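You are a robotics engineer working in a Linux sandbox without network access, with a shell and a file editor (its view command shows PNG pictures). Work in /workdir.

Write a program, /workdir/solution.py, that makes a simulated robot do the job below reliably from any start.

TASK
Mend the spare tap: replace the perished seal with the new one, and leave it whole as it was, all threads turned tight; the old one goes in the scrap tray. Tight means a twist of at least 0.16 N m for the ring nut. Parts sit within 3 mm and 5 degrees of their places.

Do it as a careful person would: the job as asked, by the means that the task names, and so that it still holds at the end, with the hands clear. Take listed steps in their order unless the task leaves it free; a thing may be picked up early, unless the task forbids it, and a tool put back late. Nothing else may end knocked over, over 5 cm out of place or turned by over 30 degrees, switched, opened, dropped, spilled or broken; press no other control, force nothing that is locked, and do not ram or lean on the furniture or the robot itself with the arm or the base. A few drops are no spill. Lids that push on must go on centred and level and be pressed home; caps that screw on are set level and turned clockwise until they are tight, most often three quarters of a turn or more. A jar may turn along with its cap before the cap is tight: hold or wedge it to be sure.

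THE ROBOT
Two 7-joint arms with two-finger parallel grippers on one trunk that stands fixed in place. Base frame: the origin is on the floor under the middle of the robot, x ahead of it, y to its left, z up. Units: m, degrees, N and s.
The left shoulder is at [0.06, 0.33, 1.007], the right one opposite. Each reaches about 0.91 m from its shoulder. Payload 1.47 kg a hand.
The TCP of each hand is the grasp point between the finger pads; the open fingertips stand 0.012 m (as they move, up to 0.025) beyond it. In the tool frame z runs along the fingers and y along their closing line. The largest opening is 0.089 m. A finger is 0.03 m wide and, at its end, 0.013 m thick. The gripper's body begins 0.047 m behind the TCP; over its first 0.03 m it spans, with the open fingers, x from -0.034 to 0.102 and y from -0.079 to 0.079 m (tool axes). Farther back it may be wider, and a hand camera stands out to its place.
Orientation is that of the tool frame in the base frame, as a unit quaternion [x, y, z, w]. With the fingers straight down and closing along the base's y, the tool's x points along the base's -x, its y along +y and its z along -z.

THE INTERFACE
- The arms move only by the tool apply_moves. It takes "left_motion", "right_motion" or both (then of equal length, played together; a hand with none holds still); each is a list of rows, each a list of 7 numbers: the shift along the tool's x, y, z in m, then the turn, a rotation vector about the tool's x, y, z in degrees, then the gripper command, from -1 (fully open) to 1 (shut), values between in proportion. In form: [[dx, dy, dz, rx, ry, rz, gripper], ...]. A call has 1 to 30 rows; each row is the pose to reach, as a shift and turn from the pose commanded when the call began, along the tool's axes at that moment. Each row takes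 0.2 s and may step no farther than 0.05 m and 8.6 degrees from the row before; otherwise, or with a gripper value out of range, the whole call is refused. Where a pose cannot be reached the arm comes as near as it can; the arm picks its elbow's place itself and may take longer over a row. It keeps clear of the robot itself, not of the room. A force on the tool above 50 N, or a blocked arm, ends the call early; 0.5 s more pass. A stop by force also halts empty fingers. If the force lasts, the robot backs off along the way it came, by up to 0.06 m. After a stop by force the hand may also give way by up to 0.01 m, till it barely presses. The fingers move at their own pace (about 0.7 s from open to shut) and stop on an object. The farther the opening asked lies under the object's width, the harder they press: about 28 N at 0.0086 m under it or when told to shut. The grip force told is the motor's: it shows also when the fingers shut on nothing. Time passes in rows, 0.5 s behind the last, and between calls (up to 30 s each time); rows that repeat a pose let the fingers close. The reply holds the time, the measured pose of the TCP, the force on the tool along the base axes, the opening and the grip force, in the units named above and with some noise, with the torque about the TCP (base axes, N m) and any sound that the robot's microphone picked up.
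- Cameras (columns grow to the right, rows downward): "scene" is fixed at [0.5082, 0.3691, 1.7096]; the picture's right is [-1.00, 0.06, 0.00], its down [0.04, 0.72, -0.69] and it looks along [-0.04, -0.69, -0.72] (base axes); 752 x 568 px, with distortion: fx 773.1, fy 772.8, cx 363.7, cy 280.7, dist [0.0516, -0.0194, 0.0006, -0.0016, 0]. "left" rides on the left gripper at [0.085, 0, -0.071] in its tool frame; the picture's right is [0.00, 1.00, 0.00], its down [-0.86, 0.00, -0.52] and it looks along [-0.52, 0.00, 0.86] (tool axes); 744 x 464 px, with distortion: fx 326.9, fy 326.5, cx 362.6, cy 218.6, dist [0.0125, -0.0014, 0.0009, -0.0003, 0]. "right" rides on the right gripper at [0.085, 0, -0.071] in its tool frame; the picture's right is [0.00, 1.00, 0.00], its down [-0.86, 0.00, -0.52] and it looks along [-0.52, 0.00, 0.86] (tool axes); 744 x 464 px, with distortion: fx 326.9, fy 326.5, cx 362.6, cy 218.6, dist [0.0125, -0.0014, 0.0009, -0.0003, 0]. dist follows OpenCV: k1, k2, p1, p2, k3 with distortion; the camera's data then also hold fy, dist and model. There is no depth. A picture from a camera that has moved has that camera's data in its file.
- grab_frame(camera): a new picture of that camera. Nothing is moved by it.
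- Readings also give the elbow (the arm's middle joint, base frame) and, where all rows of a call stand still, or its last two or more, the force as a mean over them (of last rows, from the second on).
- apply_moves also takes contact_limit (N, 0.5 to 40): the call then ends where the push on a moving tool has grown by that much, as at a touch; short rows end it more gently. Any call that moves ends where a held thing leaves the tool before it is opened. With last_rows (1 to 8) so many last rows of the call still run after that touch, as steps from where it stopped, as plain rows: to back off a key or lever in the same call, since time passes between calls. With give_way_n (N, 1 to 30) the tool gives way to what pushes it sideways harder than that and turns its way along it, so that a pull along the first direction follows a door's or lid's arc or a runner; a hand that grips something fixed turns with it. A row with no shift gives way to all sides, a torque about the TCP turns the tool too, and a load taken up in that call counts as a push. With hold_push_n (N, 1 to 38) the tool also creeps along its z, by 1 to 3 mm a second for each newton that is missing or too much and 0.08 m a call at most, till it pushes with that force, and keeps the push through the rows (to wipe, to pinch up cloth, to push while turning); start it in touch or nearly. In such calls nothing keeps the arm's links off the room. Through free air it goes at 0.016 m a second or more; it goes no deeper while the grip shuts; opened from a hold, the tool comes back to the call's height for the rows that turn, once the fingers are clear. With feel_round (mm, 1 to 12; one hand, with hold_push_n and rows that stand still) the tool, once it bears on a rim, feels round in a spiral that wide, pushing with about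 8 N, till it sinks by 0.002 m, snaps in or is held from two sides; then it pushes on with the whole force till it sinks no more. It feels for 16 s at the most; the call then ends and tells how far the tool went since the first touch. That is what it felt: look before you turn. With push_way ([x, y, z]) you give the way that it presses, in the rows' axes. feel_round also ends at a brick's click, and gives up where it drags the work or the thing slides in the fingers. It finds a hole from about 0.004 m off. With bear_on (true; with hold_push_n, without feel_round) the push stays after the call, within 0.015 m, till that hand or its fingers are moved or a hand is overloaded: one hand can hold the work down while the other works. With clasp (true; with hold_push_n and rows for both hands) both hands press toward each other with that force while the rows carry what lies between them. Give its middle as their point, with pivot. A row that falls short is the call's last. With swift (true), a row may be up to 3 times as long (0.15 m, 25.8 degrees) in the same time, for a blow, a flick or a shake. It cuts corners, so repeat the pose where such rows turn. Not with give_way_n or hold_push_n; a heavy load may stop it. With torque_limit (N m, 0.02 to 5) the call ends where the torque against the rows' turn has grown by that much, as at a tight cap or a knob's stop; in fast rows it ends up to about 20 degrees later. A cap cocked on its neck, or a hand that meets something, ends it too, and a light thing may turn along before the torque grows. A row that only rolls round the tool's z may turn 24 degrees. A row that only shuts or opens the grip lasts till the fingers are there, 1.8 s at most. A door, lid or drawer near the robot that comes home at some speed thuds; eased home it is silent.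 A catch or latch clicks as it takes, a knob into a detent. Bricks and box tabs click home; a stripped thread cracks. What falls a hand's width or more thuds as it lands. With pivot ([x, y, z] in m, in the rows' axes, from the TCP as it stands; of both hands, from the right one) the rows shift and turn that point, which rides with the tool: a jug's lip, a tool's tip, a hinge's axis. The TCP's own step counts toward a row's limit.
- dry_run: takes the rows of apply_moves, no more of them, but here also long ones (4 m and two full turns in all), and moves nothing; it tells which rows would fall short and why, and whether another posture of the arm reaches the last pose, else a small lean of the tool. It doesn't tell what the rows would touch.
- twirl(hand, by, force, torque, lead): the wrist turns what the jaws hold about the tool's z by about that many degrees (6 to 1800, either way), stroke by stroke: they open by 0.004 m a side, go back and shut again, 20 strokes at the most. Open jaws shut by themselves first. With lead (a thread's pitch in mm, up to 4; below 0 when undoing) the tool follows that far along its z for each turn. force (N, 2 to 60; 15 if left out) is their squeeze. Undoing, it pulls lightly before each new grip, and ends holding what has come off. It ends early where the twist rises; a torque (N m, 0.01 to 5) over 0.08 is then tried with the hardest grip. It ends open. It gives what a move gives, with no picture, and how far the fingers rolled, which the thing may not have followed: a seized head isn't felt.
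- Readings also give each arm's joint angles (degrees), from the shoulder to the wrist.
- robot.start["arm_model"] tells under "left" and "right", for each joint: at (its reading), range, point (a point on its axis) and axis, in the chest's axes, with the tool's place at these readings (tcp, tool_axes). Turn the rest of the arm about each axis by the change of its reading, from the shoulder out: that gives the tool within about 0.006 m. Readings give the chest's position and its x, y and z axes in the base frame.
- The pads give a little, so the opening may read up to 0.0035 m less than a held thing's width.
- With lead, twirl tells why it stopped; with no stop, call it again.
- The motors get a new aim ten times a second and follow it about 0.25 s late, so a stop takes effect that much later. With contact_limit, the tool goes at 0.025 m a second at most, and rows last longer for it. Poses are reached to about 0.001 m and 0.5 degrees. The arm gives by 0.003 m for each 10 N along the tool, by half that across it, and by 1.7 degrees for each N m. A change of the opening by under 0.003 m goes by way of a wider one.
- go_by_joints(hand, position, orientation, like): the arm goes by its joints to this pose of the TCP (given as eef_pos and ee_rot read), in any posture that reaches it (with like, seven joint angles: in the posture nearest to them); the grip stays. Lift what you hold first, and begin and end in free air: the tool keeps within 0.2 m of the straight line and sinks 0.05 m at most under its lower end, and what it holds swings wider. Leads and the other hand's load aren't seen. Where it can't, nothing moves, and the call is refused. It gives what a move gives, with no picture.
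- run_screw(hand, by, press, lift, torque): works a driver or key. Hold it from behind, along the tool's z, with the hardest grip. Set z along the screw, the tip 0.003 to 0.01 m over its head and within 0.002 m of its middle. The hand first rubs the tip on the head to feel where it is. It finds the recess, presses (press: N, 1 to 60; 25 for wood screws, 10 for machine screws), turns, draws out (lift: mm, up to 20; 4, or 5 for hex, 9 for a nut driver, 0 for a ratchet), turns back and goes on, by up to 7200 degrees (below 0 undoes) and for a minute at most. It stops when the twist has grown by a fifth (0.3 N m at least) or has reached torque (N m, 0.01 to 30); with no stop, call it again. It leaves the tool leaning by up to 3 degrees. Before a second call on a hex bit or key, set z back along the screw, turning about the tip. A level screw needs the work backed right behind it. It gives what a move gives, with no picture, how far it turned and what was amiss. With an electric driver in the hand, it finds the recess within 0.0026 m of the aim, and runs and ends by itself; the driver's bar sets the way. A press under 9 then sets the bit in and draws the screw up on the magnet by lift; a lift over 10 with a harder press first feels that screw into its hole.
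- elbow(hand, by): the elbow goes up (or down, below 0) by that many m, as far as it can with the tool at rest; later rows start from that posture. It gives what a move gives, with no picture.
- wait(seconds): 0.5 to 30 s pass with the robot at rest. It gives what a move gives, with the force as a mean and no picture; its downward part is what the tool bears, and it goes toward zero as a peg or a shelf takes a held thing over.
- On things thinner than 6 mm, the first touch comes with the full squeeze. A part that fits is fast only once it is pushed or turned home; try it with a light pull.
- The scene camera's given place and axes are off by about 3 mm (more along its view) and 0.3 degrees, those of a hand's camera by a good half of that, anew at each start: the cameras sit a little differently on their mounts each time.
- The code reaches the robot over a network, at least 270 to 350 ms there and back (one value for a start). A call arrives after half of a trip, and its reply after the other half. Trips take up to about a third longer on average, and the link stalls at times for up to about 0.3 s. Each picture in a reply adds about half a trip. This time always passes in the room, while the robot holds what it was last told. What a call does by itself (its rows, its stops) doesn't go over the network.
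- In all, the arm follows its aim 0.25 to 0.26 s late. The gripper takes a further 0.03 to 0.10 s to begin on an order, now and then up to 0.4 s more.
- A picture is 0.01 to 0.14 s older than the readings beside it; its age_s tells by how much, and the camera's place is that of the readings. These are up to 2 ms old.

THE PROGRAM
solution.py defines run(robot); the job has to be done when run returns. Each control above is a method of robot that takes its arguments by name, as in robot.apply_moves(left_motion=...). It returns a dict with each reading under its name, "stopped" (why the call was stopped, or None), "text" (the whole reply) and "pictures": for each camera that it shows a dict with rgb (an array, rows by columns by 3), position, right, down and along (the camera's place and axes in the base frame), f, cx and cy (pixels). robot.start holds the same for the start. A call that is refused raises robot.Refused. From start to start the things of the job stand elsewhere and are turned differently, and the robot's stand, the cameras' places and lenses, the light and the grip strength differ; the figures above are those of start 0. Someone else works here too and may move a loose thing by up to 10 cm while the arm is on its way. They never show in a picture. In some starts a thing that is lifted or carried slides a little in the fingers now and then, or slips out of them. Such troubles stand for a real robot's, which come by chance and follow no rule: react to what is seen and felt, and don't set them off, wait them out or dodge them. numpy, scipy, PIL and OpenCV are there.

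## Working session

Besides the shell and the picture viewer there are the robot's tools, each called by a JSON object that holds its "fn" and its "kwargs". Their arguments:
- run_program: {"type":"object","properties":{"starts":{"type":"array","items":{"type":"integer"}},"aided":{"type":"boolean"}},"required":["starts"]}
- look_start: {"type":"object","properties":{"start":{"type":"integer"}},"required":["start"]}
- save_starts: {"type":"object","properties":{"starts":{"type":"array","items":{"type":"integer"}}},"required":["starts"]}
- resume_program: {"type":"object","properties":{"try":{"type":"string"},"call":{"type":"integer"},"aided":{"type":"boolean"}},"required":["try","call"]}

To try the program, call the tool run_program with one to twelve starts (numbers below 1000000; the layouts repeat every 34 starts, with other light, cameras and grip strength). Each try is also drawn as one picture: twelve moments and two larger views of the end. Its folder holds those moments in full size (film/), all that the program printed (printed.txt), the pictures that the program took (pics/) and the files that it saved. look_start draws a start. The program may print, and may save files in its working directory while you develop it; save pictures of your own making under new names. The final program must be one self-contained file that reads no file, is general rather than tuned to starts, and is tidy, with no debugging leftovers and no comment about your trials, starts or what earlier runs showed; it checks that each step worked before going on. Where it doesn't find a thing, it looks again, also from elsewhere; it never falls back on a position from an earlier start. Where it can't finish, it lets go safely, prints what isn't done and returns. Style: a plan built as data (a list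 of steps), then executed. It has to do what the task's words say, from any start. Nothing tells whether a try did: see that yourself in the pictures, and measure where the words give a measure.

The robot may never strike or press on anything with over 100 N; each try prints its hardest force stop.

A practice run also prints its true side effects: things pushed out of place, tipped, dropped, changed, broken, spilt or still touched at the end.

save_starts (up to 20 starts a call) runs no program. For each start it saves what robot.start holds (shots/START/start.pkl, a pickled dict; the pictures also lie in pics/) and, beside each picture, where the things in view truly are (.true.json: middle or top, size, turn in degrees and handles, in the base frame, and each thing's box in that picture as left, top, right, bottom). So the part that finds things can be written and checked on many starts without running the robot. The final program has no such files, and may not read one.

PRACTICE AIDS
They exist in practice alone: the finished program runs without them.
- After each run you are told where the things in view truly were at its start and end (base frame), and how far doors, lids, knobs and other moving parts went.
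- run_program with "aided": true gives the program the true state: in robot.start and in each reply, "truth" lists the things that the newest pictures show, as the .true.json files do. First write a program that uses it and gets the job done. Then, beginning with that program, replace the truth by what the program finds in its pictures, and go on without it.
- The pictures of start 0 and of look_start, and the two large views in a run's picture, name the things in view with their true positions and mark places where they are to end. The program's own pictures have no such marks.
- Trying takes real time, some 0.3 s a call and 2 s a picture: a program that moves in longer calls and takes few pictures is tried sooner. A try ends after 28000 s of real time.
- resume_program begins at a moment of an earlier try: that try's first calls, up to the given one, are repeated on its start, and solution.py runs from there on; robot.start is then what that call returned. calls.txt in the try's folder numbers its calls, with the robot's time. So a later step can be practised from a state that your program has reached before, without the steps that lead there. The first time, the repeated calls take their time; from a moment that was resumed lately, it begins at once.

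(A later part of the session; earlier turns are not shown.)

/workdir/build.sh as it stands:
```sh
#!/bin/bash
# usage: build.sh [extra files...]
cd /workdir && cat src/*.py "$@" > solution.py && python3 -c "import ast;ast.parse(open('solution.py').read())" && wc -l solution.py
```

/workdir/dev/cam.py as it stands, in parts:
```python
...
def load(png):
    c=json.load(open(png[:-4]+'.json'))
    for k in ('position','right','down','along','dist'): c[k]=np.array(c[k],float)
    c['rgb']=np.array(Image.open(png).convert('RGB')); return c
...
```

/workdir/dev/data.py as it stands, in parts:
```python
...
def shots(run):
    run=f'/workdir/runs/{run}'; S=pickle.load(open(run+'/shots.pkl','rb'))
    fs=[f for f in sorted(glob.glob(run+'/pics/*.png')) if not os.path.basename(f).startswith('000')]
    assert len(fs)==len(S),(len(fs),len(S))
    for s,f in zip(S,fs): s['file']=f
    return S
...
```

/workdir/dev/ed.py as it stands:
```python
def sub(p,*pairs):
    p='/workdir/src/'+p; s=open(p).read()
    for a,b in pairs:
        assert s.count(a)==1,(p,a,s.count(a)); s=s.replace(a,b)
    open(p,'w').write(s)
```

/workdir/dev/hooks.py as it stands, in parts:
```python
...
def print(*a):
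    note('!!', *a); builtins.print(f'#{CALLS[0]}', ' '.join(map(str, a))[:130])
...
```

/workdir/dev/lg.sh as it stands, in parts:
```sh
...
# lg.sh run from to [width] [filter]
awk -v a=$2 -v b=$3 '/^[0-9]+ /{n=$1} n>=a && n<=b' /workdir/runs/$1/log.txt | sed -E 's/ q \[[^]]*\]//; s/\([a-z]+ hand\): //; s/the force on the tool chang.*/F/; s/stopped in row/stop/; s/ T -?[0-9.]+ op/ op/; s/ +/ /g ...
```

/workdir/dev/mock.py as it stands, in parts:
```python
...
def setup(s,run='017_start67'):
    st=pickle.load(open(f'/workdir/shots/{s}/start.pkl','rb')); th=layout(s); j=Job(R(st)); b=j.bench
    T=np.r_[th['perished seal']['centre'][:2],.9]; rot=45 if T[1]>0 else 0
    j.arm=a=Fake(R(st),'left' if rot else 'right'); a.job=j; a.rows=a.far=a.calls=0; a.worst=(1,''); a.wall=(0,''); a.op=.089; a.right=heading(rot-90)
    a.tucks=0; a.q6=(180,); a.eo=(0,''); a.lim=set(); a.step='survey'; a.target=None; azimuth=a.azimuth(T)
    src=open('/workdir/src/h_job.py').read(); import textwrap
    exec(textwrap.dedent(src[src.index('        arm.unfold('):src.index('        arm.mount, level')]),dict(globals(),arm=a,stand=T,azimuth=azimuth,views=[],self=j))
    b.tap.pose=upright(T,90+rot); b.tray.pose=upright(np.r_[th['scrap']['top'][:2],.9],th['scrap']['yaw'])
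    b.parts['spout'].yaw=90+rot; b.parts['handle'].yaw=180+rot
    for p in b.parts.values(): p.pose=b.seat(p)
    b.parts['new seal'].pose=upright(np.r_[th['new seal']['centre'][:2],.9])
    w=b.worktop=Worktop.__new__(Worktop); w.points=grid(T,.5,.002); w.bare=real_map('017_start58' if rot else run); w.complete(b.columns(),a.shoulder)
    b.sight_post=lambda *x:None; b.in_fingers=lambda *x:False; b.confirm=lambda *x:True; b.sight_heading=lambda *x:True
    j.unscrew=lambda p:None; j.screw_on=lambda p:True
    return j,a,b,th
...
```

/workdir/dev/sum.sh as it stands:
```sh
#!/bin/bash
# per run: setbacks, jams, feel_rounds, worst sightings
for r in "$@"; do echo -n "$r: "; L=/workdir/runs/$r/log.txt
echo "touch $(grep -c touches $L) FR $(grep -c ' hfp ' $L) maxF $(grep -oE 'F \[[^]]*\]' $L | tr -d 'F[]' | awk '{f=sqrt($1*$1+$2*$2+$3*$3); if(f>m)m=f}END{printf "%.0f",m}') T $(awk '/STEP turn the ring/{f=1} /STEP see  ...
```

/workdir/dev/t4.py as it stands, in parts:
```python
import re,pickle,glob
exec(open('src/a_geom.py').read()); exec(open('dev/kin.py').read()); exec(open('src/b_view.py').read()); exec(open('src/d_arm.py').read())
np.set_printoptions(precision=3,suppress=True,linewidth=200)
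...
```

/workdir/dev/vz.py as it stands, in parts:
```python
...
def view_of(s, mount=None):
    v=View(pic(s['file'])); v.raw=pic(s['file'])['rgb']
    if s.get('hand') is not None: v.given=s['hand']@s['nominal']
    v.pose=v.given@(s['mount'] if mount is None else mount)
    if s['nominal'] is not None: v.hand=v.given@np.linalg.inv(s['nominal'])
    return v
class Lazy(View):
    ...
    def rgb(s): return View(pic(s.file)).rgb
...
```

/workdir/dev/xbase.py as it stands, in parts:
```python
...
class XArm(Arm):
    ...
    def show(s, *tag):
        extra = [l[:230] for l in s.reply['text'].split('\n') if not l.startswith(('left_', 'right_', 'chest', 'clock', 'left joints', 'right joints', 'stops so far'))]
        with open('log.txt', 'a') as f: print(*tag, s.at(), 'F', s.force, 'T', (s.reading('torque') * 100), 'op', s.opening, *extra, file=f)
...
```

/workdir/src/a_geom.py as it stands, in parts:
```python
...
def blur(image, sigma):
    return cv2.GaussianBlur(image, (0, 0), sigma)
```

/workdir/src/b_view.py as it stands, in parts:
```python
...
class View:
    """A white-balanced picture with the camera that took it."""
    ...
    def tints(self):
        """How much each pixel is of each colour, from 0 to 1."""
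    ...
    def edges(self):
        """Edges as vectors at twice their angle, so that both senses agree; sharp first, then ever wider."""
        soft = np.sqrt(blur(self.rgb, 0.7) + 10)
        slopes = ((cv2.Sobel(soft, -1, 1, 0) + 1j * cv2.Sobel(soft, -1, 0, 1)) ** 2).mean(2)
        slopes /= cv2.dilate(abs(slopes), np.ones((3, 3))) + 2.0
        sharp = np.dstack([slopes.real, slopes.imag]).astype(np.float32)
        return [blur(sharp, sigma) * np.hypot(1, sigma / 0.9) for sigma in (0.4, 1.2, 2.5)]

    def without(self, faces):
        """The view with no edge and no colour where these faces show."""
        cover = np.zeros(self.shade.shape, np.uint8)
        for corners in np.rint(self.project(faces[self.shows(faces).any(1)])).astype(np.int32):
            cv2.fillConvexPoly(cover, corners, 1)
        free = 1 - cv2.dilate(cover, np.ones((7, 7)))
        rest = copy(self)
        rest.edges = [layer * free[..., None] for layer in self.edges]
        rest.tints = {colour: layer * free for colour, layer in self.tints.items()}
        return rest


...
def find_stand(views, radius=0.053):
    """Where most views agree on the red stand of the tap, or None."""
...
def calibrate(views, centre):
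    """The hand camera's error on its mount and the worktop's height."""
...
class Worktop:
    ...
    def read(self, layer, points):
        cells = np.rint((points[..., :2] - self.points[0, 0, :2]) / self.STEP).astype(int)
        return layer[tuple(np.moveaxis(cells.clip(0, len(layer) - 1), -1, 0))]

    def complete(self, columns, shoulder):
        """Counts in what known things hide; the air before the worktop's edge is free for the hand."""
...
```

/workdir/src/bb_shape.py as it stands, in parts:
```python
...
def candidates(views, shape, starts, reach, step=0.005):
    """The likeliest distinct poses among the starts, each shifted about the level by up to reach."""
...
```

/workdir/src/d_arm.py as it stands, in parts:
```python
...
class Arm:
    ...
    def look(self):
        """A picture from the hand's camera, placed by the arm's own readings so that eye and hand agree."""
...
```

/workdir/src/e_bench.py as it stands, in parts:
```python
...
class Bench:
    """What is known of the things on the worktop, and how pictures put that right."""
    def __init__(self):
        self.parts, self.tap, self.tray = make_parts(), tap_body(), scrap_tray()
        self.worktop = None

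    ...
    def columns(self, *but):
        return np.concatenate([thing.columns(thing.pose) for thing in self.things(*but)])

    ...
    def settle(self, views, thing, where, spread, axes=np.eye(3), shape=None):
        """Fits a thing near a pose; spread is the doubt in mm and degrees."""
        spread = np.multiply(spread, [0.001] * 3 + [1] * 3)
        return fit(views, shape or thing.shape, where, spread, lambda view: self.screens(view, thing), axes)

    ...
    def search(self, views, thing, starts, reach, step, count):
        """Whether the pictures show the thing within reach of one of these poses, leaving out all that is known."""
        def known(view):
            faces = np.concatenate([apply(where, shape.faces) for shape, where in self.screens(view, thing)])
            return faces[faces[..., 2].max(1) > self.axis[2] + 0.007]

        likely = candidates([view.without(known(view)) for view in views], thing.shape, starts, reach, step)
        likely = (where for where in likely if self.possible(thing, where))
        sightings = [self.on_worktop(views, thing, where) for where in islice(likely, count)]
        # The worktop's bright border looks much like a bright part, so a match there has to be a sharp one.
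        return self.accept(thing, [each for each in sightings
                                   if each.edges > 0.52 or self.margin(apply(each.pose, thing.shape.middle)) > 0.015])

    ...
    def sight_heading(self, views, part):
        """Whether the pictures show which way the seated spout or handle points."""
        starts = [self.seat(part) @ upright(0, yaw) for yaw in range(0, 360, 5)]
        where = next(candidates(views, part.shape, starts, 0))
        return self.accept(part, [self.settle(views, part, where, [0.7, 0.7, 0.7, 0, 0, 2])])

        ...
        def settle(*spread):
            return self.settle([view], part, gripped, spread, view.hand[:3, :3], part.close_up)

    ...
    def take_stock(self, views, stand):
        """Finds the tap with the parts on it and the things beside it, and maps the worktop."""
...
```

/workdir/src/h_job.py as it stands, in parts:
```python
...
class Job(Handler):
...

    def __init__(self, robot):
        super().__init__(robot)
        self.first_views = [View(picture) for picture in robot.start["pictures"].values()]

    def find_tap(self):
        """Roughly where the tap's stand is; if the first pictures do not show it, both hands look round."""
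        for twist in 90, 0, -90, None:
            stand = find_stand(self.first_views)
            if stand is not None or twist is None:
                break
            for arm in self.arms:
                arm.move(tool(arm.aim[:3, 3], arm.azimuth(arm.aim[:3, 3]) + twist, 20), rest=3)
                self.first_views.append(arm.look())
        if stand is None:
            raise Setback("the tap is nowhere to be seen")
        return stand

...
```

{"fn": "run_program", "kwargs": {"starts": [223,224,225,226,227,229,230,231,232,233], "aided": true}}

```text
start 223: the program ran to its end; ended at 1158 s after 337 calls; force stops 0; side effects: none; picture: runs/040_start223/film.png
truly, at the start (base frame, m): new seal middle [0.377, -0.168, 0.904], turned 138.0 degrees; swivel spout middle [0.49, 0.004, 1.0], turned -90.0 degrees; slip ring middle [0.49, -0.059, 1.014], turned -90.0 degrees; tap shroud middle [0.49, -0.06, 1.036], turned -90.0 degrees; tap handle middle [0.456, -0.06, 1.07], turned -90.0 degrees; perished seal middle [0.49, -0.06, 0.964], turned -90.0 degrees; scrap top [0.553, -0.247, 0.904], turned 37.0 degrees
truly, at the end (base frame, m): new seal middle [0.49, -0.06, 0.964], turned 134.0 degrees; swivel spout middle [0.492, 0.004, 1.0], turned -92.0 degrees; slip ring middle [0.489, -0.06, 1.014], turned 155.0 degrees; tap shroud middle [0.49, -0.06, 1.036], turned 60.0 degrees; tap handle middle [0.456, -0.06, 1.07], turned -90.0 degrees; perished seal middle [0.552, -0.246, 0.908], turned -120.0 degrees; scrap top [0.553, -0.247, 0.904], turned 37.0 degrees; scrap tray middle [0.553, -0.247, 0.911], turned 37.0 degrees
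truly, parts that move: kettle switch turns from 0 (shut) to 14 (open) degrees: 0 at the start, 0 to 0 on the way, 0 at the end; kettle lid turns from 0 (shut) to 82 (open) degrees: -0 at the start, -0 to -0 on the way, -0 at the end; kitchen scale tare button slides from 0 (shut) to 2 (open) mm: -0 at the start, -0 to -0 on the way, -0 at the end; right pan cupboard door turns from 0 (shut) to 108 (open) degrees: 0 at the start, 0 to 0 on the way, 0 at the end
#186 Setback (put the slip ring back): the fingers missed the slip ring
#280 Setback (see that the spout points as before): the spout is hard to make out
#337 The tap is mended.

start 224: the program ran to its end; ended at 1129 s after 322 calls; force stops 0; side effects: none; picture: runs/040_start224/film.png
truly, at the start (base frame, m): new seal middle [0.616, -0.111, 0.904], turned -18.0 degrees; swivel spout middle [0.54, 0.004, 1.0], turned -90.0 degrees; slip ring middle [0.54, -0.059, 1.014], turned -90.0 degrees; tap shroud middle [0.54, -0.06, 1.036], turned -90.0 degrees; tap handle middle [0.506, -0.06, 1.07], turned -90.0 degrees; perished seal middle [0.54, -0.06, 0.964], turned -90.0 degrees; scrap top [0.568, -0.234, 0.904], turned -87.0 degrees
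truly, at the end (base frame, m): new seal middle [0.54, -0.06, 0.964], turned 3.0 degrees; swivel spout middle [0.539, 0.003, 1.0], turned -90.0 degrees; slip ring middle [0.539, -0.06, 1.014], turned -92.0 degrees; tap shroud middle [0.54, -0.06, 1.036], turned -90.0 degrees; tap handle middle [0.506, -0.06, 1.07], turned -90.0 degrees; perished seal middle [0.565, -0.234, 0.908], turned -77.0 degrees; scrap top [0.568, -0.234, 0.904], turned -87.0 degrees; scrap tray middle [0.568, -0.234, 0.911], turned -87.0 degrees
truly, parts that move: kettle switch turns from 0 (shut) to 14 (open) degrees: 0 at the start, 0 to 0 on the way, 0 at the end; kettle lid turns from 0 (shut) to 82 (open) degrees: -0 at the start, -0 to -0 on the way, -0 at the end; kitchen scale tare button slides from 0 (shut) to 2 (open) mm: -0 at the start, -0 to -0 on the way, -0 at the end; right pan cupboard door turns from 0 (shut) to 108 (open) degrees: 0 at the start, 0 to 0 on the way, 0 at the end
#322 The tap is mended.

start 225: the program ran to its end; ended at 1167 s after 325 calls; force stops 0; side effects: none; picture: runs/040_start225/film.png
truly, at the start (base frame, m): new seal middle [0.462, -0.218, 0.904], turned -8.0 degrees; swivel spout middle [0.54, 0.004, 1.0], turned -90.0 degrees; slip ring middle [0.54, -0.059, 1.014], turned -90.0 degrees; tap shroud middle [0.54, -0.06, 1.036], turned -90.0 degrees; tap handle middle [0.506, -0.06, 1.07], turned -90.0 degrees; perished seal middle [0.54, -0.06, 0.964], turned -90.0 degrees; scrap top [0.607, -0.199, 0.904], turned -116.0 degrees
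truly, at the end (base frame, m): new seal middle [0.54, -0.06, 0.964], turned 9.0 degrees; swivel spout middle [0.539, 0.004, 1.0], turned -89.0 degrees; slip ring middle [0.54, -0.06, 1.014], turned 61.0 degrees; tap shroud middle [0.54, -0.06, 1.036], turned -30.0 degrees; tap handle middle [0.506, -0.06, 1.07], turned -90.0 degrees; perished seal middle [0.606, -0.197, 0.908], turned -105.0 degrees; scrap tray middle [0.607, -0.199, 0.911], turned -116.0 degrees
truly, parts that move: kettle switch turns from 0 (shut) to 14 (open) degrees: 0 at the start, 0 to 0 on the way, 0 at the end; kettle lid turns from 0 (shut) to 82 (open) degrees: -0 at the start, -0 to -0 on the way, -0 at the end; kitchen scale tare button slides from 0 (shut) to 2 (open) mm: -0 at the start, -0 to -0 on the way, -0 at the end; right pan cupboard door turns from 0 (shut) to 108 (open) degrees: 0 at the start, 0 to 0 on the way, 0 at the end
#186 Setback (put the slip ring back): the fingers missed the slip ring
#325 The tap is mended.

start 226: the program did not end by itself; ended at 35 s after 15 calls; force stops 0; side effects: none; picture: runs/040_start226/film.png
truly, at the start (base frame, m): new seal middle [0.446, -0.112, 0.904], turned -8.0 degrees; swivel spout middle [0.54, 0.004, 1.0], turned -90.0 degrees; slip ring middle [0.54, -0.059, 1.014], turned -90.0 degrees; tap shroud middle [0.54, -0.06, 1.036], turned -90.0 degrees; tap handle middle [0.506, -0.06, 1.07], turned -90.0 degrees; perished seal middle [0.54, -0.06, 0.964], turned -90.0 degrees; scrap top [0.477, -0.236, 0.904], turned 74.0 degrees; scrap tray middle [0.477, -0.236, 0.911], turned 74.0 degrees
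truly, at the end (base frame, m): new seal middle [0.446, -0.112, 0.904], turned -8.0 degrees; swivel spout middle [0.54, 0.004, 1.0], turned -90.0 degrees; slip ring middle [0.54, -0.059, 1.014], turned -90.0 degrees; tap shroud middle [0.54, -0.06, 1.036], turned -90.0 degrees; tap handle middle [0.506, -0.06, 1.07], turned -90.0 degrees; perished seal middle [0.54, -0.06, 0.964], turned -90.0 degrees; scrap top [0.477, -0.236, 0.904], turned 74.0 degrees; scrap tray middle [0.477, -0.236, 0.911], turned 74.0 degrees; kettle switch middle [0.793, -0.137, 0.938], turned to 0.0 degrees (shut 0.0, open 14.0); kettle lid middle [0.891, -0.085, 1.115], turned to -0.0 degrees (shut 0.0, open 82.0); kettle middle [0.89, -0.113, 1.014], turned -90.0 degrees; kitchen scale tare button middle [0.794, 0.135, 0.919], slid to -0.0 (shut 0.0, open 0.002); kettle base middle [0.89, -0.082, 0.911], turned -90.0 degrees
truly, parts that move: kettle switch turns from 0 (shut) to 14 (open) degrees: 0 at the start, 0 to 0 on the way, 0 at the end; kettle lid turns from 0 (shut) to 82 (open) degrees: -0 at the start, -0 to -0 on the way, -0 at the end; kitchen scale tare button slides from 0 (shut) to 2 (open) mm: -0 at the start, -0 to -0 on the way, -0 at the end

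start 227: the program ran to its end; ended at 1114 s after 317 calls; force stops 0; side effects: none; picture: runs/040_start227/film.png
truly, at the start (base frame, m): new seal middle [0.391, -0.195, 0.904], turned 10.0 degrees; swivel spout middle [0.49, -0.046, 1.0], turned -90.0 degrees; slip ring middle [0.49, -0.109, 1.014], turned -90.0 degrees; tap shroud middle [0.49, -0.11, 1.036], turned -90.0 degrees; tap handle middle [0.456, -0.11, 1.07], turned -90.0 degrees; perished seal middle [0.49, -0.11, 0.964], turned -90.0 degrees; scrap top [0.517, -0.312, 0.904], turned -180.0 degrees; scrap tray middle [0.517, -0.312, 0.911], turned -180.0 degrees
truly, at the end (base frame, m): new seal middle [0.49, -0.11, 0.964], turned 23.0 degrees; swivel spout middle [0.491, -0.047, 1.0], turned -91.0 degrees; slip ring middle [0.49, -0.11, 1.014], turned -31.0 degrees; tap shroud middle [0.49, -0.11, 1.036], turned 74.0 degrees; tap handle middle [0.456, -0.11, 1.07], turned -89.0 degrees; perished seal middle [0.517, -0.311, 0.908], turned -165.0 degrees; scrap top [0.517, -0.312, 0.904], turned -180.0 degrees; scrap tray middle [0.517, -0.312, 0.911], turned -180.0 degrees
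truly, parts that move: kettle lid turns from 0 (shut) to 82 (open) degrees: -0 at the start, -0 to -0 on the way, -0 at the end; kettle switch turns from 0 (shut) to 14 (open) degrees: 0 at the start, 0 to 0 on the way, 0 at the end; kitchen scale tare button slides from 0 (shut) to 2 (open) mm: -0 at the start, -0 to -0 on the way, -0 at the end; middle cupboard drawer slides from 0 (shut) to 473 (open) mm: 0 at the start, 0 to 0 on the way, 0 at the end; left pan cupboard door turns from 0 (shut) to 108 (open) degrees: 0 at the start, 0 to 0 on the way, 0 at the end
#264 Setback (see that the spout points as before): the spout is hard to make out
#317 The tap is mended.

start 229: the program ran to its end; ended at 1129 s after 321 calls; force stops 0; side effects: none; picture: runs/040_start229/film.png
truly, at the start (base frame, m): new seal middle [0.461, -0.264, 0.904], turned 66.0 degrees; swivel spout middle [0.44, -0.096, 1.0], turned -90.0 degrees; slip ring middle [0.44, -0.159, 1.014], turned -90.0 degrees; tap shroud middle [0.44, -0.16, 1.036], turned -90.0 degrees; tap handle middle [0.406, -0.16, 1.07], turned -90.0 degrees; perished seal middle [0.44, -0.16, 0.964], turned -90.0 degrees; scrap top [0.594, -0.197, 0.904], turned -126.0 degrees
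truly, at the end (base frame, m): new seal middle [0.44, -0.16, 0.964], turned 179.0 degrees; swivel spout middle [0.441, -0.097, 1.0], turned -91.0 degrees; slip ring middle [0.439, -0.16, 1.014], turned -71.0 degrees; tap shroud middle [0.44, -0.16, 1.036], turned -60.0 degrees; tap handle middle [0.406, -0.16, 1.07], turned -90.0 degrees; perished seal middle [0.594, -0.195, 0.908], turned -120.0 degrees; scrap top [0.594, -0.197, 0.904], turned -126.0 degrees; scrap tray middle [0.594, -0.197, 0.911], turned -126.0 degrees; kettle switch middle [0.693, -0.238, 0.938], turned to 0.0 degrees (shut 0.0, open 14.0); kettle lid middle [0.791, -0.186, 1.115], turned to -0.0 degrees (shut 0.0, open 82.0)
truly, parts that move: kettle lid turns from 0 (shut) to 82 (open) degrees: -0 at the start, -0 to -0 on the way, -0 at the end; kettle switch turns from 0 (shut) to 14 (open) degrees: 0 at the start, 0 to 0 on the way, 0 at the end; kitchen scale tare button slides from 0 (shut) to 2 (open) mm: -0 at the start, -0 to -0 on the way, -0 at the end; middle cupboard drawer slides from 0 (shut) to 473 (open) mm: 0 at the start, 0 to 0 on the way, 0 at the end; right pan cupboard door turns from 0 (shut) to 108 (open) degrees: 0 at the start, 0 to 0 on the way, 0 at the end
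#321 The tap is mended.

start 230: the program ran to its end; ended at 1122 s after 326 calls; force stops 0; side effects: none; picture: runs/040_start230/film.png
truly, at the start (base frame, m): new seal middle [0.355, -0.192, 0.904], turned 17.0 degrees; swivel spout middle [0.44, 0.004, 1.0], turned -90.0 degrees; slip ring middle [0.44, -0.059, 1.014], turned -90.0 degrees; tap shroud middle [0.44, -0.06, 1.036], turned -90.0 degrees; tap handle middle [0.406, -0.06, 1.07], turned -90.0 degrees; perished seal middle [0.44, -0.06, 0.964], turned -90.0 degrees; scrap top [0.5, -0.241, 0.904], turned -102.0 degrees
truly, at the end (base frame, m): new seal middle [0.44, -0.06, 0.964], turned 23.0 degrees; swivel spout middle [0.44, 0.004, 1.0], turned -90.0 degrees; slip ring middle [0.439, -0.06, 1.014], turned -89.0 degrees; tap shroud middle [0.44, -0.06, 1.036], turned -31.0 degrees; tap handle middle [0.406, -0.06, 1.07], turned -89.0 degrees; perished seal middle [0.502, -0.236, 0.908], turned -105.0 degrees; scrap top [0.501, -0.24, 0.904], turned -102.0 degrees; scrap tray middle [0.501, -0.24, 0.911], turned -102.0 degrees
truly, parts that move: kettle lid turns from 0 (shut) to 82 (open) degrees: -0 at the start, -0 to -0 on the way, -0 at the end; kettle switch turns from 0 (shut) to 14 (open) degrees: 0 at the start, 0 to 0 on the way, 0 at the end; kitchen scale tare button slides from 0 (shut) to 2 (open) mm: -0 at the start, -0 to -0 on the way, -0 at the end; middle cupboard drawer slides from 0 (shut) to 473 (open) mm: 0 at the start, 0 to 0 on the way, 0 at the end; right pan cupboard door turns from 0 (shut) to 108 (open) degrees: 0 at the start, 0 to 0 on the way, 0 at the end
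#326 The tap is mended.

start 231: the program ran to its end; ended at 1088 s after 315 calls; force stops 0; side effects: none; picture: runs/040_start231/film.png
truly, at the start (base frame, m): new seal middle [0.413, -0.013, 0.904], turned 79.0 degrees; swivel spout middle [0.54, 0.004, 1.0], turned -90.0 degrees; slip ring middle [0.54, -0.059, 1.014], turned -90.0 degrees; tap shroud middle [0.54, -0.06, 1.036], turned -90.0 degrees; tap handle middle [0.506, -0.06, 1.07], turned -90.0 degrees; perished seal middle [0.54, -0.06, 0.964], turned -90.0 degrees; scrap top [0.582, -0.208, 0.904], turned -120.0 degrees; scrap tray middle [0.582, -0.208, 0.911], turned -120.0 degrees
truly, at the end (base frame, m): new seal middle [0.54, -0.06, 0.964], turned 83.0 degrees; swivel spout middle [0.54, 0.003, 1.0], turned -91.0 degrees; slip ring middle [0.539, -0.06, 1.014], turned 73.0 degrees; tap shroud middle [0.54, -0.06, 1.036], turned -106.0 degrees; tap handle middle [0.506, -0.06, 1.07], turned -90.0 degrees; perished seal middle [0.582, -0.208, 0.908], turned -106.0 degrees; scrap top [0.582, -0.208, 0.904], turned -120.0 degrees; scrap tray middle [0.582, -0.208, 0.911], turned -120.0 degrees
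truly, parts that move: kettle switch turns from 0 (shut) to 14 (open) degrees: 0 at the start, 0 to 0 on the way, 0 at the end; kitchen scale tare button slides from 0 (shut) to 2 (open) mm: -0 at the start, -0 to -0 on the way, -0 at the end; left pan cupboard door turns from 0 (shut) to 108 (open) degrees: 0 at the start, 0 to 0 on the way, 0 at the end
#315 The tap is mended.

start 232: the program ran to its end; ended at 1163 s after 325 calls; force stops 0; side effects: none; picture: runs/040_start232/film.png
truly, at the start (base frame, m): new seal middle [0.56, -0.025, 0.904], turned -8.0 degrees; swivel spout middle [0.49, -0.046, 1.0], turned -90.0 degrees; slip ring middle [0.49, -0.109, 1.014], turned -90.0 degrees; tap shroud middle [0.49, -0.11, 1.036], turned -90.0 degrees; tap handle middle [0.456, -0.11, 1.07], turned -90.0 degrees; perished seal middle [0.49, -0.11, 0.964], turned -90.0 degrees; scrap top [0.47, -0.279, 0.904], turned -62.0 degrees
truly, at the end (base frame, m): new seal middle [0.49, -0.109, 0.964], turned 110.0 degrees; swivel spout middle [0.49, -0.047, 1.0], turned -90.0 degrees; slip ring middle [0.489, -0.11, 1.014], turned -106.0 degrees; tap shroud middle [0.49, -0.11, 1.036], turned -92.0 degrees; tap handle middle [0.456, -0.11, 1.07], turned -90.0 degrees; perished seal middle [0.472, -0.279, 0.908], turned 134.0 degrees; scrap top [0.47, -0.279, 0.904], turned -62.0 degrees; scrap tray middle [0.47, -0.279, 0.911], turned -62.0 degrees
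truly, parts that move: kettle switch turns from 0 (shut) to 14 (open) degrees: 0 at the start, 0 to 0 on the way, 0 at the end; kettle lid turns from 0 (shut) to 82 (open) degrees: -0 at the start, -0 to -0 on the way, -0 at the end; kitchen scale tare button slides from 0 (shut) to 2 (open) mm: -0 at the start, -0 to -0 on the way, -0 at the end; middle cupboard drawer slides from 0 (shut) to 473 (open) mm: 0 at the start, 0 to 0 on the way, 0 at the end; left pan cupboard door turns from 0 (shut) to 108 (open) degrees: 0 at the start, 0 to 0 on the way, 0 at the end
#271 Setback (see that the spout points as before): the spout is hard to make out
#325 The tap is mended.

start 233: the program ran to its end; ended at 1208 s after 339 calls; force stops 0; side effects: none; picture: runs/040_start233/film.png
truly, at the start (base frame, m): new seal middle [0.44, -0.126, 0.904], turned 137.0 degrees; swivel spout middle [0.59, -0.046, 1.0], turned -90.0 degrees; slip ring middle [0.59, -0.109, 1.014], turned -90.0 degrees; tap shroud middle [0.59, -0.11, 1.036], turned -90.0 degrees; tap handle middle [0.556, -0.11, 1.07], turned -90.0 degrees; perished seal middle [0.59, -0.11, 0.964], turned -90.0 degrees; scrap top [0.609, -0.284, 0.904], turned -99.0 degrees
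truly, at the end (base frame, m): new seal middle [0.59, -0.11, 0.964], turned 24.0 degrees; swivel spout middle [0.59, -0.047, 1.0], turned -90.0 degrees; slip ring middle [0.59, -0.11, 1.014], turned -123.0 degrees; tap shroud middle [0.59, -0.11, 1.036], turned -75.0 degrees; tap handle middle [0.556, -0.11, 1.07], turned -91.0 degrees; perished seal middle [0.606, -0.283, 0.908], turned -73.0 degrees; scrap top [0.61, -0.284, 0.904], turned -99.0 degrees; scrap tray middle [0.61, -0.284, 0.911], turned -99.0 degrees
truly, parts that move: kettle switch turns from 0 (shut) to 14 (open) degrees: 0 at the start, 0 to 0 on the way, 0 at the end; kettle lid turns from 0 (shut) to 82 (open) degrees: -0 at the start, -0 to -0 on the way, -0 at the end; kitchen scale tare button slides from 0 (shut) to 2 (open) mm: -0 at the start, -0 to -0 on the way, -0 at the end; middle cupboard drawer slides from 0 (shut) to 473 (open) mm: 0 at the start, 0 to 0 on the way, 0 at the end; left pan cupboard door turns from 0 (shut) to 108 (open) degrees: 0 at the start, 0 to 0 on the way, 0 at the end
#154 Setback (fit the new seal): the fingers missed the new seal
#339 The tap is mended.
```

```bash
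cd /workdir; ls -la runs/040_start226 | head -20; cat runs/040_start226/printed.txt; tail -n 4 runs/040_start226/calls.txt; tail -n 6 runs/040_start226/log.txt | cut -c1-160; free -m; cat /sys/fs/cgroup/memory.events /sys/fs/cgroup/memory.max /sys/fs/cgroup/memory.peak 2>/dev/null; dmesg 2>/dev/null | tail -n 8 | cut -c1-200
```

```text
total 1368
drwxr-xr-x  4 agent agent    4096 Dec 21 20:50 .
drwxr-xr-x 75 agent agent    4096 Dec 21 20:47 ..
-rw-r--r--  1 agent agent     314 Jan  1  1970 calls.txt
drwxr-xr-x  2 agent agent    4096 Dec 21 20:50 film
-rw-r--r--  1 agent agent 1264872 Jan  1  1970 film.png
-rw-r--r--  1 agent agent    1387 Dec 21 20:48 log.txt
drwxr-xr-x  2 agent agent    4096 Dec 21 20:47 pics
-rw-r--r--  1 agent agent       0 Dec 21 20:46 printed.txt
-rw-r--r--  1 agent agent   12771 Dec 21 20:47 shots.pkl
-rw-r--r--  1 agent agent   91205 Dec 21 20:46 solution.py
12 30.5 s apply_moves
13 30.8 s grab_frame
14 34.3 s apply_moves
15 34.7 s grab_frame
13 pic 4
14 [34] 12  [ 0.5141 -0.0752  1.1401] y-171 l0 F [ 0.1  0.1 -0. ] T 0.0 op 0.0887 q [   1   13   34   74   -7   94 -155]
15 pic 5
   sight handle [ 0.5398 -0.0602  1.0532] t0 y179.9 [0.5  0.93 1.   0.87] err [-0.2 -0.1 -0.3] T0
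   sight spout [ 0.54   -0.0596  0.9683] t0 y91.3 [0.41 0.89 0.61 0.76] err [-1.5 -0.2  1.3] T1
   sight scrap tray [ 0.4768 -0.2357  0.9006] t0 y-106.5 [0.63 0.99 1.   1.02] err [-0.2  0.3  0.6] T0
               total        used        free      shared  buff/cache   available
Mem:            3987         269        3822          13          39        3718
Swap:              0           0           0
```

```bash
cd /workdir && dev/sum.sh 040_start{223,224,225,227,229,230,231,232,233}; for r in 223 224 225 227 229 230 231 232 233; do echo "$r $(awk '/STEP see that the spout/{f=1} /STEP put the shroud/{f=0} f' runs/040_start$r/log.txt | grep -E 'sight|pic' | sed -E 's/^[0-9]+ pic /p/; s/ +sight spout \[[^]]*\]//; s/ err.*//' | tr '\n' ' ')"; done
```

```text
040_start223: touch 0 FR 0 maxF 4 T 0.29 off -1.4 -0.3  pop:2 snap:2 
040_start224: touch 2 FR 1 maxF 5 T 0.28 off -0.3 0.5  pop:2 snap:2 
040_start225: touch 0 FR 1 maxF 6 T 0.26 off 0.8 0.5  pop:2 snap:2 
040_start227: touch 0 FR 1 maxF 7 T 0.26 off -2.0 1.0  pop:2 snap:2 
040_start229: touch 0 FR 2 maxF 6 T 0.27 off -1.4 0.4  pop:2 snap:2 
040_start230: touch 0 FR 2 maxF 7 T 0.28 off -0.2 0.5  pop:2 snap:2 
040_start231: touch 0 FR 2 maxF 7 T 0.28 off -0.2 0.3  pop:2 snap:2 
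040_start232: touch 0 FR 3 maxF 6 T 0.27 off 0.2 0.3  pop:2 snap:2 
040_start233: touch 0 FR 5 maxF 6 T 0.29 off 0.2 -0.5  pop:2 snap:2 
223 p47 p48  t0 y89.4 [0.32 0.92 0.68 0.69] p49  t0 y89.6 [0.33 0.96 0.7  0.71] p50 p51  t0 y88.5 [0.45 0.82 0.61 0.75] p52 p53  t0 y89.2 [0.39 0.78 0.63 0.7 ] 
224 p43 p44  t0 y90.8 [0.45 0.92 0.67 0.82] 
225 p47 p48  t0 y92.2 [0.46 0.78 0.62 0.77] 
227 p43 p44  t0 y90.3 [0.33 0.87 0.66 0.68] p45  t0 y89.4 [0.36 0.93 0.68 0.73] p46 p47  t0 y89.3 [0.49 0.81 0.58 0.75] 
229 p43 p44  t0 y90.0 [0.39 0.85 0.71 0.73] 
230 p43 p44  t0 y90.9 [0.37 0.9  0.69 0.73] 
231 p43 p44  t0 y90.2 [0.44 0.85 0.66 0.77] 
232 p43 p44  t0 y89.8 [0.31 0.96 0.71 0.7 ] p45  t0 y90.2 [0.36 0.96 0.7  0.74] p46 p47  t0 y90.4 [0.47 0.92 0.62 0.83] 
233 p47 p48  t0 y90.9 [0.45 0.72 0.63 0.73] 
```

```bash
cd /workdir && cat > dev/mem.py <<'EOF'
import resource,time
exec(open('/workdir/dev/off.py').read())
def rss(w): print(w,resource.getrusage(0).ru_maxrss//1024,'MB',round(time.process_time(),1),'s')
rss('import'); S=shots(sys.argv[1]); V=[view_of(s,np.eye(4)) for s in S[:6]]
for v in V: v.opening=.089; del v.raw
stand=np.r_[S[5]['truth']['perished seal']['centre'][:2],.93]+[.004,-.003,0]
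st=pickle.load(open('/workdir/shots/22/start.pkl','rb')); F=[View(p) for p in st['pictures'].values()]; find_stand(F); rss('stand')
m,level=calibrate(V,stand); rss('calibrate'); b=Bench(); b.take_stock(V,np.r_[stand[:2],level]); rss('stock'); b.worktop.complete(b.columns(),np.array([.06,-.33,1.007])); rss('complete')
print(V[0].edges[0].dtype,V[0].rgb.dtype)
EOF
export OMP_NUM_THREADS=1 OPENBLAS_NUM_THREADS=1; python3 dev/mem.py 040_start226
```

```text
import 99 MB 1.2 s
stand 204 MB 5.4 s
calibrate 222 MB 7.7 s
  sight handle [ 0.5403 -0.061   1.0537] 0 179.9 [0.51 0.92 1.   0.88]
  sight spout [ 0.5404 -0.0602  0.9684] 0 91.2 [0.42 0.9  0.61 0.77]
  sight scrap tray [ 0.4772 -0.2367  0.9008] 0 -106.4 [0.63 0.99 1.   1.02]
  sight new seal [ 0.446  -0.1126  0.9007] 0 0.0 [0.8  0.99 1.   1.2 ]
stock 509 MB 45.2 s
complete 509 MB 46.6 s
float64 float32
```

```bash
cd /workdir && python3 - <<'EOF'
exec(open('/workdir/dev/ed.py').read())
sub('b_view.py',
("        return [blur(sharp, sigma) * np.hypot(1, sigma / 0.9) for sigma in (0.4, 1.2, 2.5)]\n",
 "        return {width: blur(sharp, sigma) * float(np.hypot(1, sigma / 0.9)) for width, sigma in enumerate((0.4, 1.2, 2.5))}\n"),
('''    def without(self, faces):
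        """The view with no edge and no colour where these faces show."""
''','''    def without(self, faces, colours):
        """The view for a wide search for these colours, blank where the faces show."""
'''),
("        rest.edges = [layer * free[..., None] for layer in self.edges]\n        rest.tints = {colour: layer * free for colour, layer in self.tints.items()}\n",
 "        rest.edges = {2: self.edges[2] * free[..., None]}\n        rest.tints = {colour: self.tints[colour] * free for colour in set(colours)}\n"))
sub('e_bench.py',
("        likely = candidates([view.without(known(view)) for view in views], thing.shape, starts, reach, step)\n",
 "        blanked = [view.without(known(view), thing.shape.colours) for view in views]\n        likely = candidates(blanked, thing.shape, starts, reach, step)\n"),
("[self.settle(views, part, where, [0.7, 0.7, 0.7, 0, 0, 2])])","[self.settle(views, part, where, [0.7, 0.7, 0.7, 0, 0, 2])], least=0.5)"))
sub('h_job.py',
('''    def __init__(self, robot):
        super().__init__(robot)
        self.first_views = [View(picture) for picture in robot.start["pictures"].values()]

''',''),
('''        for twist in 90, 0, -90, None:
            stand = find_stand(self.first_views)
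''','''        views = [View(picture) for picture in self.arm.robot.start["pictures"].values()]
        for twist in 90, 0, -90, None:
            stand = find_stand(views)
'''),
("                self.first_views.append(arm.look())\n","                views.append(arm.look())\n"))
EOF
sed -i 's/find_stand(F); rss/find_stand(F); del F; rss/' dev/mem.py
export OMP_NUM_THREADS=1 OPENBLAS_NUM_THREADS=1; python3 -m cProfile -o /tmp/p.prof dev/mem.py 040_start226; python3 -c "
import pstats; pstats.Stats('/tmp/p.prof').sort_stats('tottime').print_stats(8)" | tail -n 12 | cut -c1-130
```

```text
import 102 MB 1.5 s
stand 208 MB 5.8 s
calibrate 208 MB 8.2 s
  sight handle [ 0.5403 -0.061   1.0537] 0 179.9 [0.51 0.92 1.   0.88]
  sight spout [ 0.5404 -0.0602  0.9684] 0 91.2 [0.42 0.9  0.61 0.77]
  sight scrap tray [ 0.4772 -0.2367  0.9008] 0 -106.4 [0.63 0.99 1.   1.02]
  sight new seal [ 0.446  -0.1126  0.9007] 0 0.0 [0.8  0.99 1.   1.2 ]
stock 343 MB 47.6 s
complete 343 MB 49.0 s
float32 float32

   ncalls  tottime  percall  cumtime  percall filename:lineno(function)
    22697   17.807    0.001   20.397    0.001 <string>:136(project)
     7748    5.082    0.001   22.581    0.003 <string>:406(at)
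   107574    3.646    0.000    3.646    0.000 {method 'reduce' of 'numpy.ufunc' objects}
     2762    3.492    0.001   11.126    0.004 <string>:349(hidden)
     7943    2.780    0.000    2.780    0.000 {remap}
      165    1.587    0.010    1.587    0.010 {filter2D}
     3340    1.527    0.000    1.527    0.000 {matchTemplate}
     2146    1.509    0.001   15.245    0.007 <string>:370(__init__)
```

```bash
cd /workdir && cat > dev/faultlist.py <<'EOF'
AIM = {}; DRILL = {}; SKEW = {}; AGAIN = {}
DROP = {234: {('shroud', 1): 0.3, ('new seal', 1): 0.8}, 235: {('handle', 1): 0.2, ('ring nut', 2): 0.9}, 204: {('shroud', 2): 0.7, ('old seal', 1): 0.3},
        216: {('shroud', 1): 0.1, ('slip ring', 2): 0.9}, 228: {('shroud', 1): 0.6, ('spout', 1): 0.4}}
EOF
./build.sh dev/hooks.py dev/faults.py && export OMP_NUM_THREADS=1 OPENBLAS_NUM_THREADS=1 && python3 dev/mock.py 22 | cut -c1-120
```

```text
1887 solution.py
22 rows 1530 far 0 tucks 5 elbow 0.031 q6 (18, ['old seal'], 35) wall (0.315, ['ring nut'], 'j7', 'l0', 'held')  worst (
```

{"fn": "run_program", "kwargs": {"starts": [226,234,235,204,216,228], "aided": true}}

```text
start 226: the program ran to its end; ended at 913 s after 354 calls; force stops 0; side effects: none; picture: runs/041_start226/film.png
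truly, at the start (base frame, m): new seal middle [0.446, -0.112, 0.904], turned -8.0 degrees; swivel spout middle [0.54, 0.004, 1.0], turned -90.0 degrees; slip ring middle [0.54, -0.059, 1.014], turned -90.0 degrees; tap shroud middle [0.54, -0.06, 1.036], turned -90.0 degrees; tap handle middle [0.506, -0.06, 1.07], turned -90.0 degrees; perished seal middle [0.54, -0.06, 0.964], turned -90.0 degrees; scrap top [0.477, -0.236, 0.904], turned 74.0 degrees; scrap tray middle [0.477, -0.236, 0.911], turned 74.0 degrees
truly, at the end (base frame, m): new seal middle [0.541, -0.06, 0.964], turned 134.0 degrees; swivel spout middle [0.539, 0.004, 1.0], turned -89.0 degrees; slip ring middle [0.54, -0.06, 1.014], turned -105.0 degrees; tap shroud middle [0.54, -0.06, 1.036], turned 30.0 degrees; tap handle middle [0.506, -0.06, 1.07], turned -90.0 degrees; perished seal middle [0.474, -0.235, 0.908], turned -91.0 degrees; scrap top [0.477, -0.237, 0.904], turned 73.0 degrees; scrap tray middle [0.477, -0.237, 0.911], turned 73.0 degrees
truly, parts that move: kettle switch turns from 0 (shut) to 14 (open) degrees: 0 at the start, 0 to 0 on the way, 0 at the end; kettle lid turns from 0 (shut) to 82 (open) degrees: -0 at the start, -0 to -0 on the way, -0 at the end; kitchen scale tare button slides from 0 (shut) to 2 (open) mm: -0 at the start, -0 to -0 on the way, -0 at the end; right pan cupboard door turns from 0 (shut) to 108 (open) degrees: 0 at the start, 0 to 0 on the way, 0 at the end; left pan cupboard door turns from 0 (shut) to 108 (open) degrees: 0 at the start, 0 to 0 on the way, 0 at the end
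#198 Setback (put the slip ring back): the slip ring catches on the post
#202 Setback (put the slip ring back): the slip ring has shifted in the fingers
#354 The tap is mended.

start 234: the program ran to its end; ended at 661 s after 174 calls; force stops 0; side effects: none; picture: runs/041_start234/film.png
truly, at the start (base frame, m): new seal middle [0.708, -0.165, 0.904], turned -173.0 degrees; swivel spout middle [0.54, -0.096, 1.0], turned -90.0 degrees; slip ring middle [0.54, -0.159, 1.014], turned -90.0 degrees; tap shroud middle [0.54, -0.16, 1.036], turned -90.0 degrees; tap handle middle [0.506, -0.16, 1.07], turned -90.0 degrees; perished seal middle [0.54, -0.16, 0.964], turned -90.0 degrees; scrap top [0.587, -0.312, 0.904], turned 85.0 degrees
truly, at the end (base frame, m): new seal middle [0.708, -0.165, 0.904], turned -173.0 degrees; swivel spout middle [0.54, -0.096, 1.0], turned -90.0 degrees; slip ring middle [0.54, -0.159, 1.014], turned -90.0 degrees; ring nut middle [0.54, -0.16, 1.026], turned -90.0 degrees; tap shroud middle [0.918, 0.028, 0.933], turned 36.0 degrees; tap handle middle [0.667, -0.232, 0.917], turned -120.0 degrees; perished seal middle [0.54, -0.16, 0.964], turned -90.0 degrees; scrap top [0.587, -0.312, 0.904], turned 85.0 degrees; scrap tray middle [0.587, -0.312, 0.911], turned 85.0 degrees
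truly, parts that move: kettle switch turns from 0 (shut) to 14 (open) degrees: 0 at the start, 0 to 0 on the way, 0 at the end; kettle lid turns from 0 (shut) to 82 (open) degrees: -0 at the start, -0 to -0 on the way, -0 at the end; kitchen scale tare button slides from 0 (shut) to 2 (open) mm: -0 at the start, -0 to -0 on the way, -0 at the end; middle cupboard drawer slides from 0 (shut) to 473 (open) mm: 0 at the start, 0 to 0 on the way, 0 at the end
#38 Setback (take the shroud off): the held thing left the tool (induced)
#105 Setback (take the shroud off): the shroud is nowhere to be seen
#169 Setback (take the shroud off): the shroud is nowhere to be seen
#174 Not done: take the shroud off; undo the ring nut; take the slip ring off; take the spout off; put the old seal in the scrap tray;

start 235: the program ran to its end; ended at 1975 s after 642 calls; force stops 0; side effects: mx nut on the floor; teapot was pushed out of place; mx lever was dropped, not set down; mx nut was dropped, not set down; picture: runs/041_start235/film.png
truly, at the start (base frame, m): new seal middle [0.578, -0.184, 0.904], turned -167.0 degrees; swivel spout middle [0.44, -0.096, 1.0], turned -90.0 degrees; slip ring middle [0.44, -0.159, 1.014], turned -90.0 degrees; tap shroud middle [0.44, -0.16, 1.036], turned -90.0 degrees; tap handle middle [0.406, -0.16, 1.07], turned -90.0 degrees; perished seal middle [0.44, -0.16, 0.964], turned -90.0 degrees; scrap top [0.503, -0.31, 0.904], turned -67.0 degrees; scrap tray middle [0.503, -0.31, 0.911], turned -67.0 degrees
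truly, at the end (base frame, m): new seal middle [0.44, -0.16, 0.964], turned -108.0 degrees; swivel spout middle [0.441, -0.096, 1.0], turned -91.0 degrees; slip ring middle [0.44, -0.16, 1.014], turned -16.0 degrees; tap shroud middle [0.605, -0.265, 0.915], turned -60.0 degrees; tap handle middle [0.462, -0.446, 0.917], turned -72.0 degrees; perished seal middle [0.5, -0.31, 0.908], turned -59.0 degrees; scrap top [0.503, -0.31, 0.904], turned -67.0 degrees; scrap tray middle [0.503, -0.31, 0.911], turned -67.0 degrees; kettle switch middle [0.693, -0.238, 0.938], turned to 0.0 degrees (shut 0.0, open 14.0); kettle lid middle [0.791, -0.186, 1.115], turned to -0.0 degrees (shut 0.0, open 82.0)
truly, parts that move: kettle lid turns from 0 (shut) to 82 (open) degrees: -0 at the start, -0 to -0 on the way, -0 at the end; kettle switch turns from 0 (shut) to 14 (open) degrees: 0 at the start, 0 to 0 on the way, 0 at the end; kitchen scale tare button slides from 0 (shut) to 2 (open) mm: -0 at the start, -0 to -0 on the way, -0 at the end; middle cupboard drawer slides from 0 (shut) to 473 (open) mm: 0 at the start, 0 to 0 on the way, 0 at the end
#26 Setback (take the handle off): the held thing left the tool (induced)
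#79 Setback (take the handle off): the handle is not standing up
#102 Setback (take the handle off): the handle is not standing up
#114 Setback (take the handle off): something is in the way of the handle
#124 Setback (take the handle off): something is in the way of the handle
#162 Setback (take the handle off): the handle is not standing up
#389 Setback (put the ring nut back): the held thing left the tool (induced)
#485 Setback (turn the ring nut tight): the fingers missed the ring nut
#498 Setback (turn the ring nut tight): the fingers missed the ring nut
#572 Setback (turn the ring nut tight): the ring nut is nowhere to be seen
#639 Setback (turn the ring nut tight): the ring nut is nowhere to be seen
#642 Not done: turn the ring nut tight; see that the spout points as before; put the shroud back; put the handle back; see that the han

start 204: the program ran to its end; ended at 1320 s after 481 calls; force stops 0; side effects: none; picture: runs/041_start204/film.png
truly, at the start (base frame, m): new seal middle [0.378, -0.393, 0.904], turned 166.0 degrees; swivel spout middle [0.49, -0.096, 1.0], turned -90.0 degrees; slip ring middle [0.49, -0.159, 1.014], turned -90.0 degrees; tap shroud middle [0.49, -0.16, 1.036], turned -90.0 degrees; tap handle middle [0.456, -0.16, 1.07], turned -90.0 degrees; perished seal middle [0.49, -0.16, 0.964], turned -90.0 degrees; scrap top [0.521, -0.323, 0.904], turned -118.0 degrees
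truly, at the end (base frame, m): new seal middle [0.49, -0.16, 0.964], turned -160.0 degrees; swivel spout middle [0.491, -0.097, 1.0], turned -91.0 degrees; slip ring middle [0.489, -0.16, 1.014], turned -27.0 degrees; tap shroud middle [0.49, -0.16, 1.036], turned 56.0 degrees; tap handle middle [0.456, -0.16, 1.07], turned -90.0 degrees; perished seal middle [0.524, -0.322, 0.908], turned -66.0 degrees; scrap top [0.521, -0.323, 0.904], turned -118.0 degrees; scrap tray middle [0.521, -0.323, 0.911], turned -118.0 degrees
truly, parts that move: kettle lid turns from 0 (shut) to 82 (open) degrees: -0 at the start, -0 to -0 on the way, -0 at the end; kettle switch turns from 0 (shut) to 14 (open) degrees: 0 at the start, 0 to 0 on the way, 0 at the end; kitchen scale tare button slides from 0 (shut) to 2 (open) mm: -0 at the start, -0 to -0 on the way, -0 at the end; middle cupboard drawer slides from 0 (shut) to 473 (open) mm: 0 at the start, 0 to 0 on the way, 0 at the end; right pan cupboard door turns from 0 (shut) to 108 (open) degrees: 0 at the start, 0 to 0 on the way, 0 at the end
#144 Setback (put the old seal in the scrap tray): the held thing left the tool (induced)
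#304 Setback (put the shroud back): the held thing left the tool (induced)
#481 The tap is mended.

start 216: the program ran to its end; ended at 726 s after 204 calls; force stops 0; side effects: none; picture: runs/041_start216/film.png
truly, at the start (base frame, m): new seal middle [0.474, 0.004, 0.904], turned -55.0 degrees; swivel spout middle [0.59, 0.004, 1.0], turned -90.0 degrees; slip ring middle [0.59, -0.059, 1.014], turned -90.0 degrees; tap shroud middle [0.59, -0.06, 1.036], turned -90.0 degrees; tap handle middle [0.556, -0.06, 1.07], turned -90.0 degrees; perished seal middle [0.59, -0.06, 0.964], turned -90.0 degrees; scrap top [0.651, -0.216, 0.904], turned -55.0 degrees
truly, at the end (base frame, m): new seal middle [0.474, 0.004, 0.904], turned -55.0 degrees; swivel spout middle [0.59, 0.004, 1.0], turned -90.0 degrees; slip ring middle [0.59, -0.059, 1.014], turned -90.0 degrees; ring nut middle [0.59, -0.06, 1.026], turned -90.0 degrees; tap shroud middle [0.584, -0.071, 1.05], turned -92.0 degrees; tap handle middle [0.673, -0.353, 0.917], turned 120.0 degrees; perished seal middle [0.59, -0.06, 0.964], turned -90.0 degrees; scrap top [0.651, -0.216, 0.904], turned -55.0 degrees; scrap tray middle [0.651, -0.216, 0.911], turned -55.0 degrees
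truly, parts that move: kettle switch turns from 0 (shut) to 14 (open) degrees: 0 at the start, 0 to 0 on the way, 0 at the end; kettle lid turns from 0 (shut) to 82 (open) degrees: -0 at the start, -0 to -0 on the way, -0 at the end; kitchen scale tare button slides from 0 (shut) to 2 (open) mm: -0 at the start, -0 to -0 on the way, -0 at the end; middle cupboard drawer slides from 0 (shut) to 473 (open) mm: 0 at the start, 0 to 0 on the way, 0 at the end
#38 Setback (take the shroud off): the held thing left the tool (induced)
#151 Setback (take the shroud off): the arm fell short
#155 Setback (take the shroud off): the arm fell short
#164 Setback (take the shroud off): the arm fell short
#165 Setback (take the shroud off): stopped in row 1 (right hand): the held thing left the tool; the commanded pose is now the measured
#173 Setback (take the shroud off): the arm fell short
#177 Setback (take the shroud off): stopped in row 3 (right hand): the held thing left the tool; the commanded pose is now the measured
#185 Setback (take the shroud off): the arm fell short
#189 Setback (take the shroud off): stopped in row 3 (right hand): the held thing left the tool; the commanded pose is now the measured
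#198 Setback (take the shroud off): the arm fell short
#201 Setback (let go safely): the arm fell short
#204 Not done: take the shroud off; undo the ring nut; take the slip ring off; take the spout off; put the old seal in the scrap tray;

start 228: the program ran to its end; ended at 465 s after 137 calls; force stops 0; side effects: mx shroud on the floor; picture: runs/041_start228/film.png
truly, at the start (base frame, m): new seal middle [0.581, 0.156, 0.904], turned 8.0 degrees; swivel spout middle [0.485, 0.349, 1.0], turned -45.0 degrees; slip ring middle [0.53, 0.305, 1.014], turned -45.0 degrees; tap shroud middle [0.53, 0.304, 1.036], turned -45.0 degrees; tap handle middle [0.506, 0.28, 1.07], turned -45.0 degrees; perished seal middle [0.53, 0.304, 0.964], turned -45.0 degrees; scrap top [0.704, 0.201, 0.904], turned -27.0 degrees
truly, at the end (base frame, m): new seal middle [0.581, 0.156, 0.904], turned 8.0 degrees; swivel spout middle [0.485, 0.349, 1.0], turned -45.0 degrees; slip ring middle [0.53, 0.305, 1.014], turned -45.0 degrees; ring nut middle [0.53, 0.304, 1.026], turned -45.0 degrees; tap handle middle [0.629, 0.479, 0.917], turned 60.0 degrees; perished seal middle [0.53, 0.304, 0.964], turned -45.0 degrees; scrap top [0.704, 0.201, 0.904], turned -27.0 degrees
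truly, parts that move: kettle lid turns from 0 (shut) to 82 (open) degrees: -0 at the start, -0 to -0 on the way, -0 at the end; kettle switch turns from 0 (shut) to 14 (open) degrees: 0 at the start, 0 to 0 on the way, 0 at the end; kitchen scale tare button slides from 0 (shut) to 2 (open) mm: -0 at the start, -0 to -0 on the way, -0 at the end
#39 Setback (take the shroud off): the held thing left the tool (induced)
#103 Setback (take the shroud off): the shroud is nowhere to be seen
#134 Setback (take the shroud off): the shroud is nowhere to be seen
#137 Not done: take the shroud off; undo the ring nut; take the slip ring off; take the spout off; put the old seal in the scrap tray;
```

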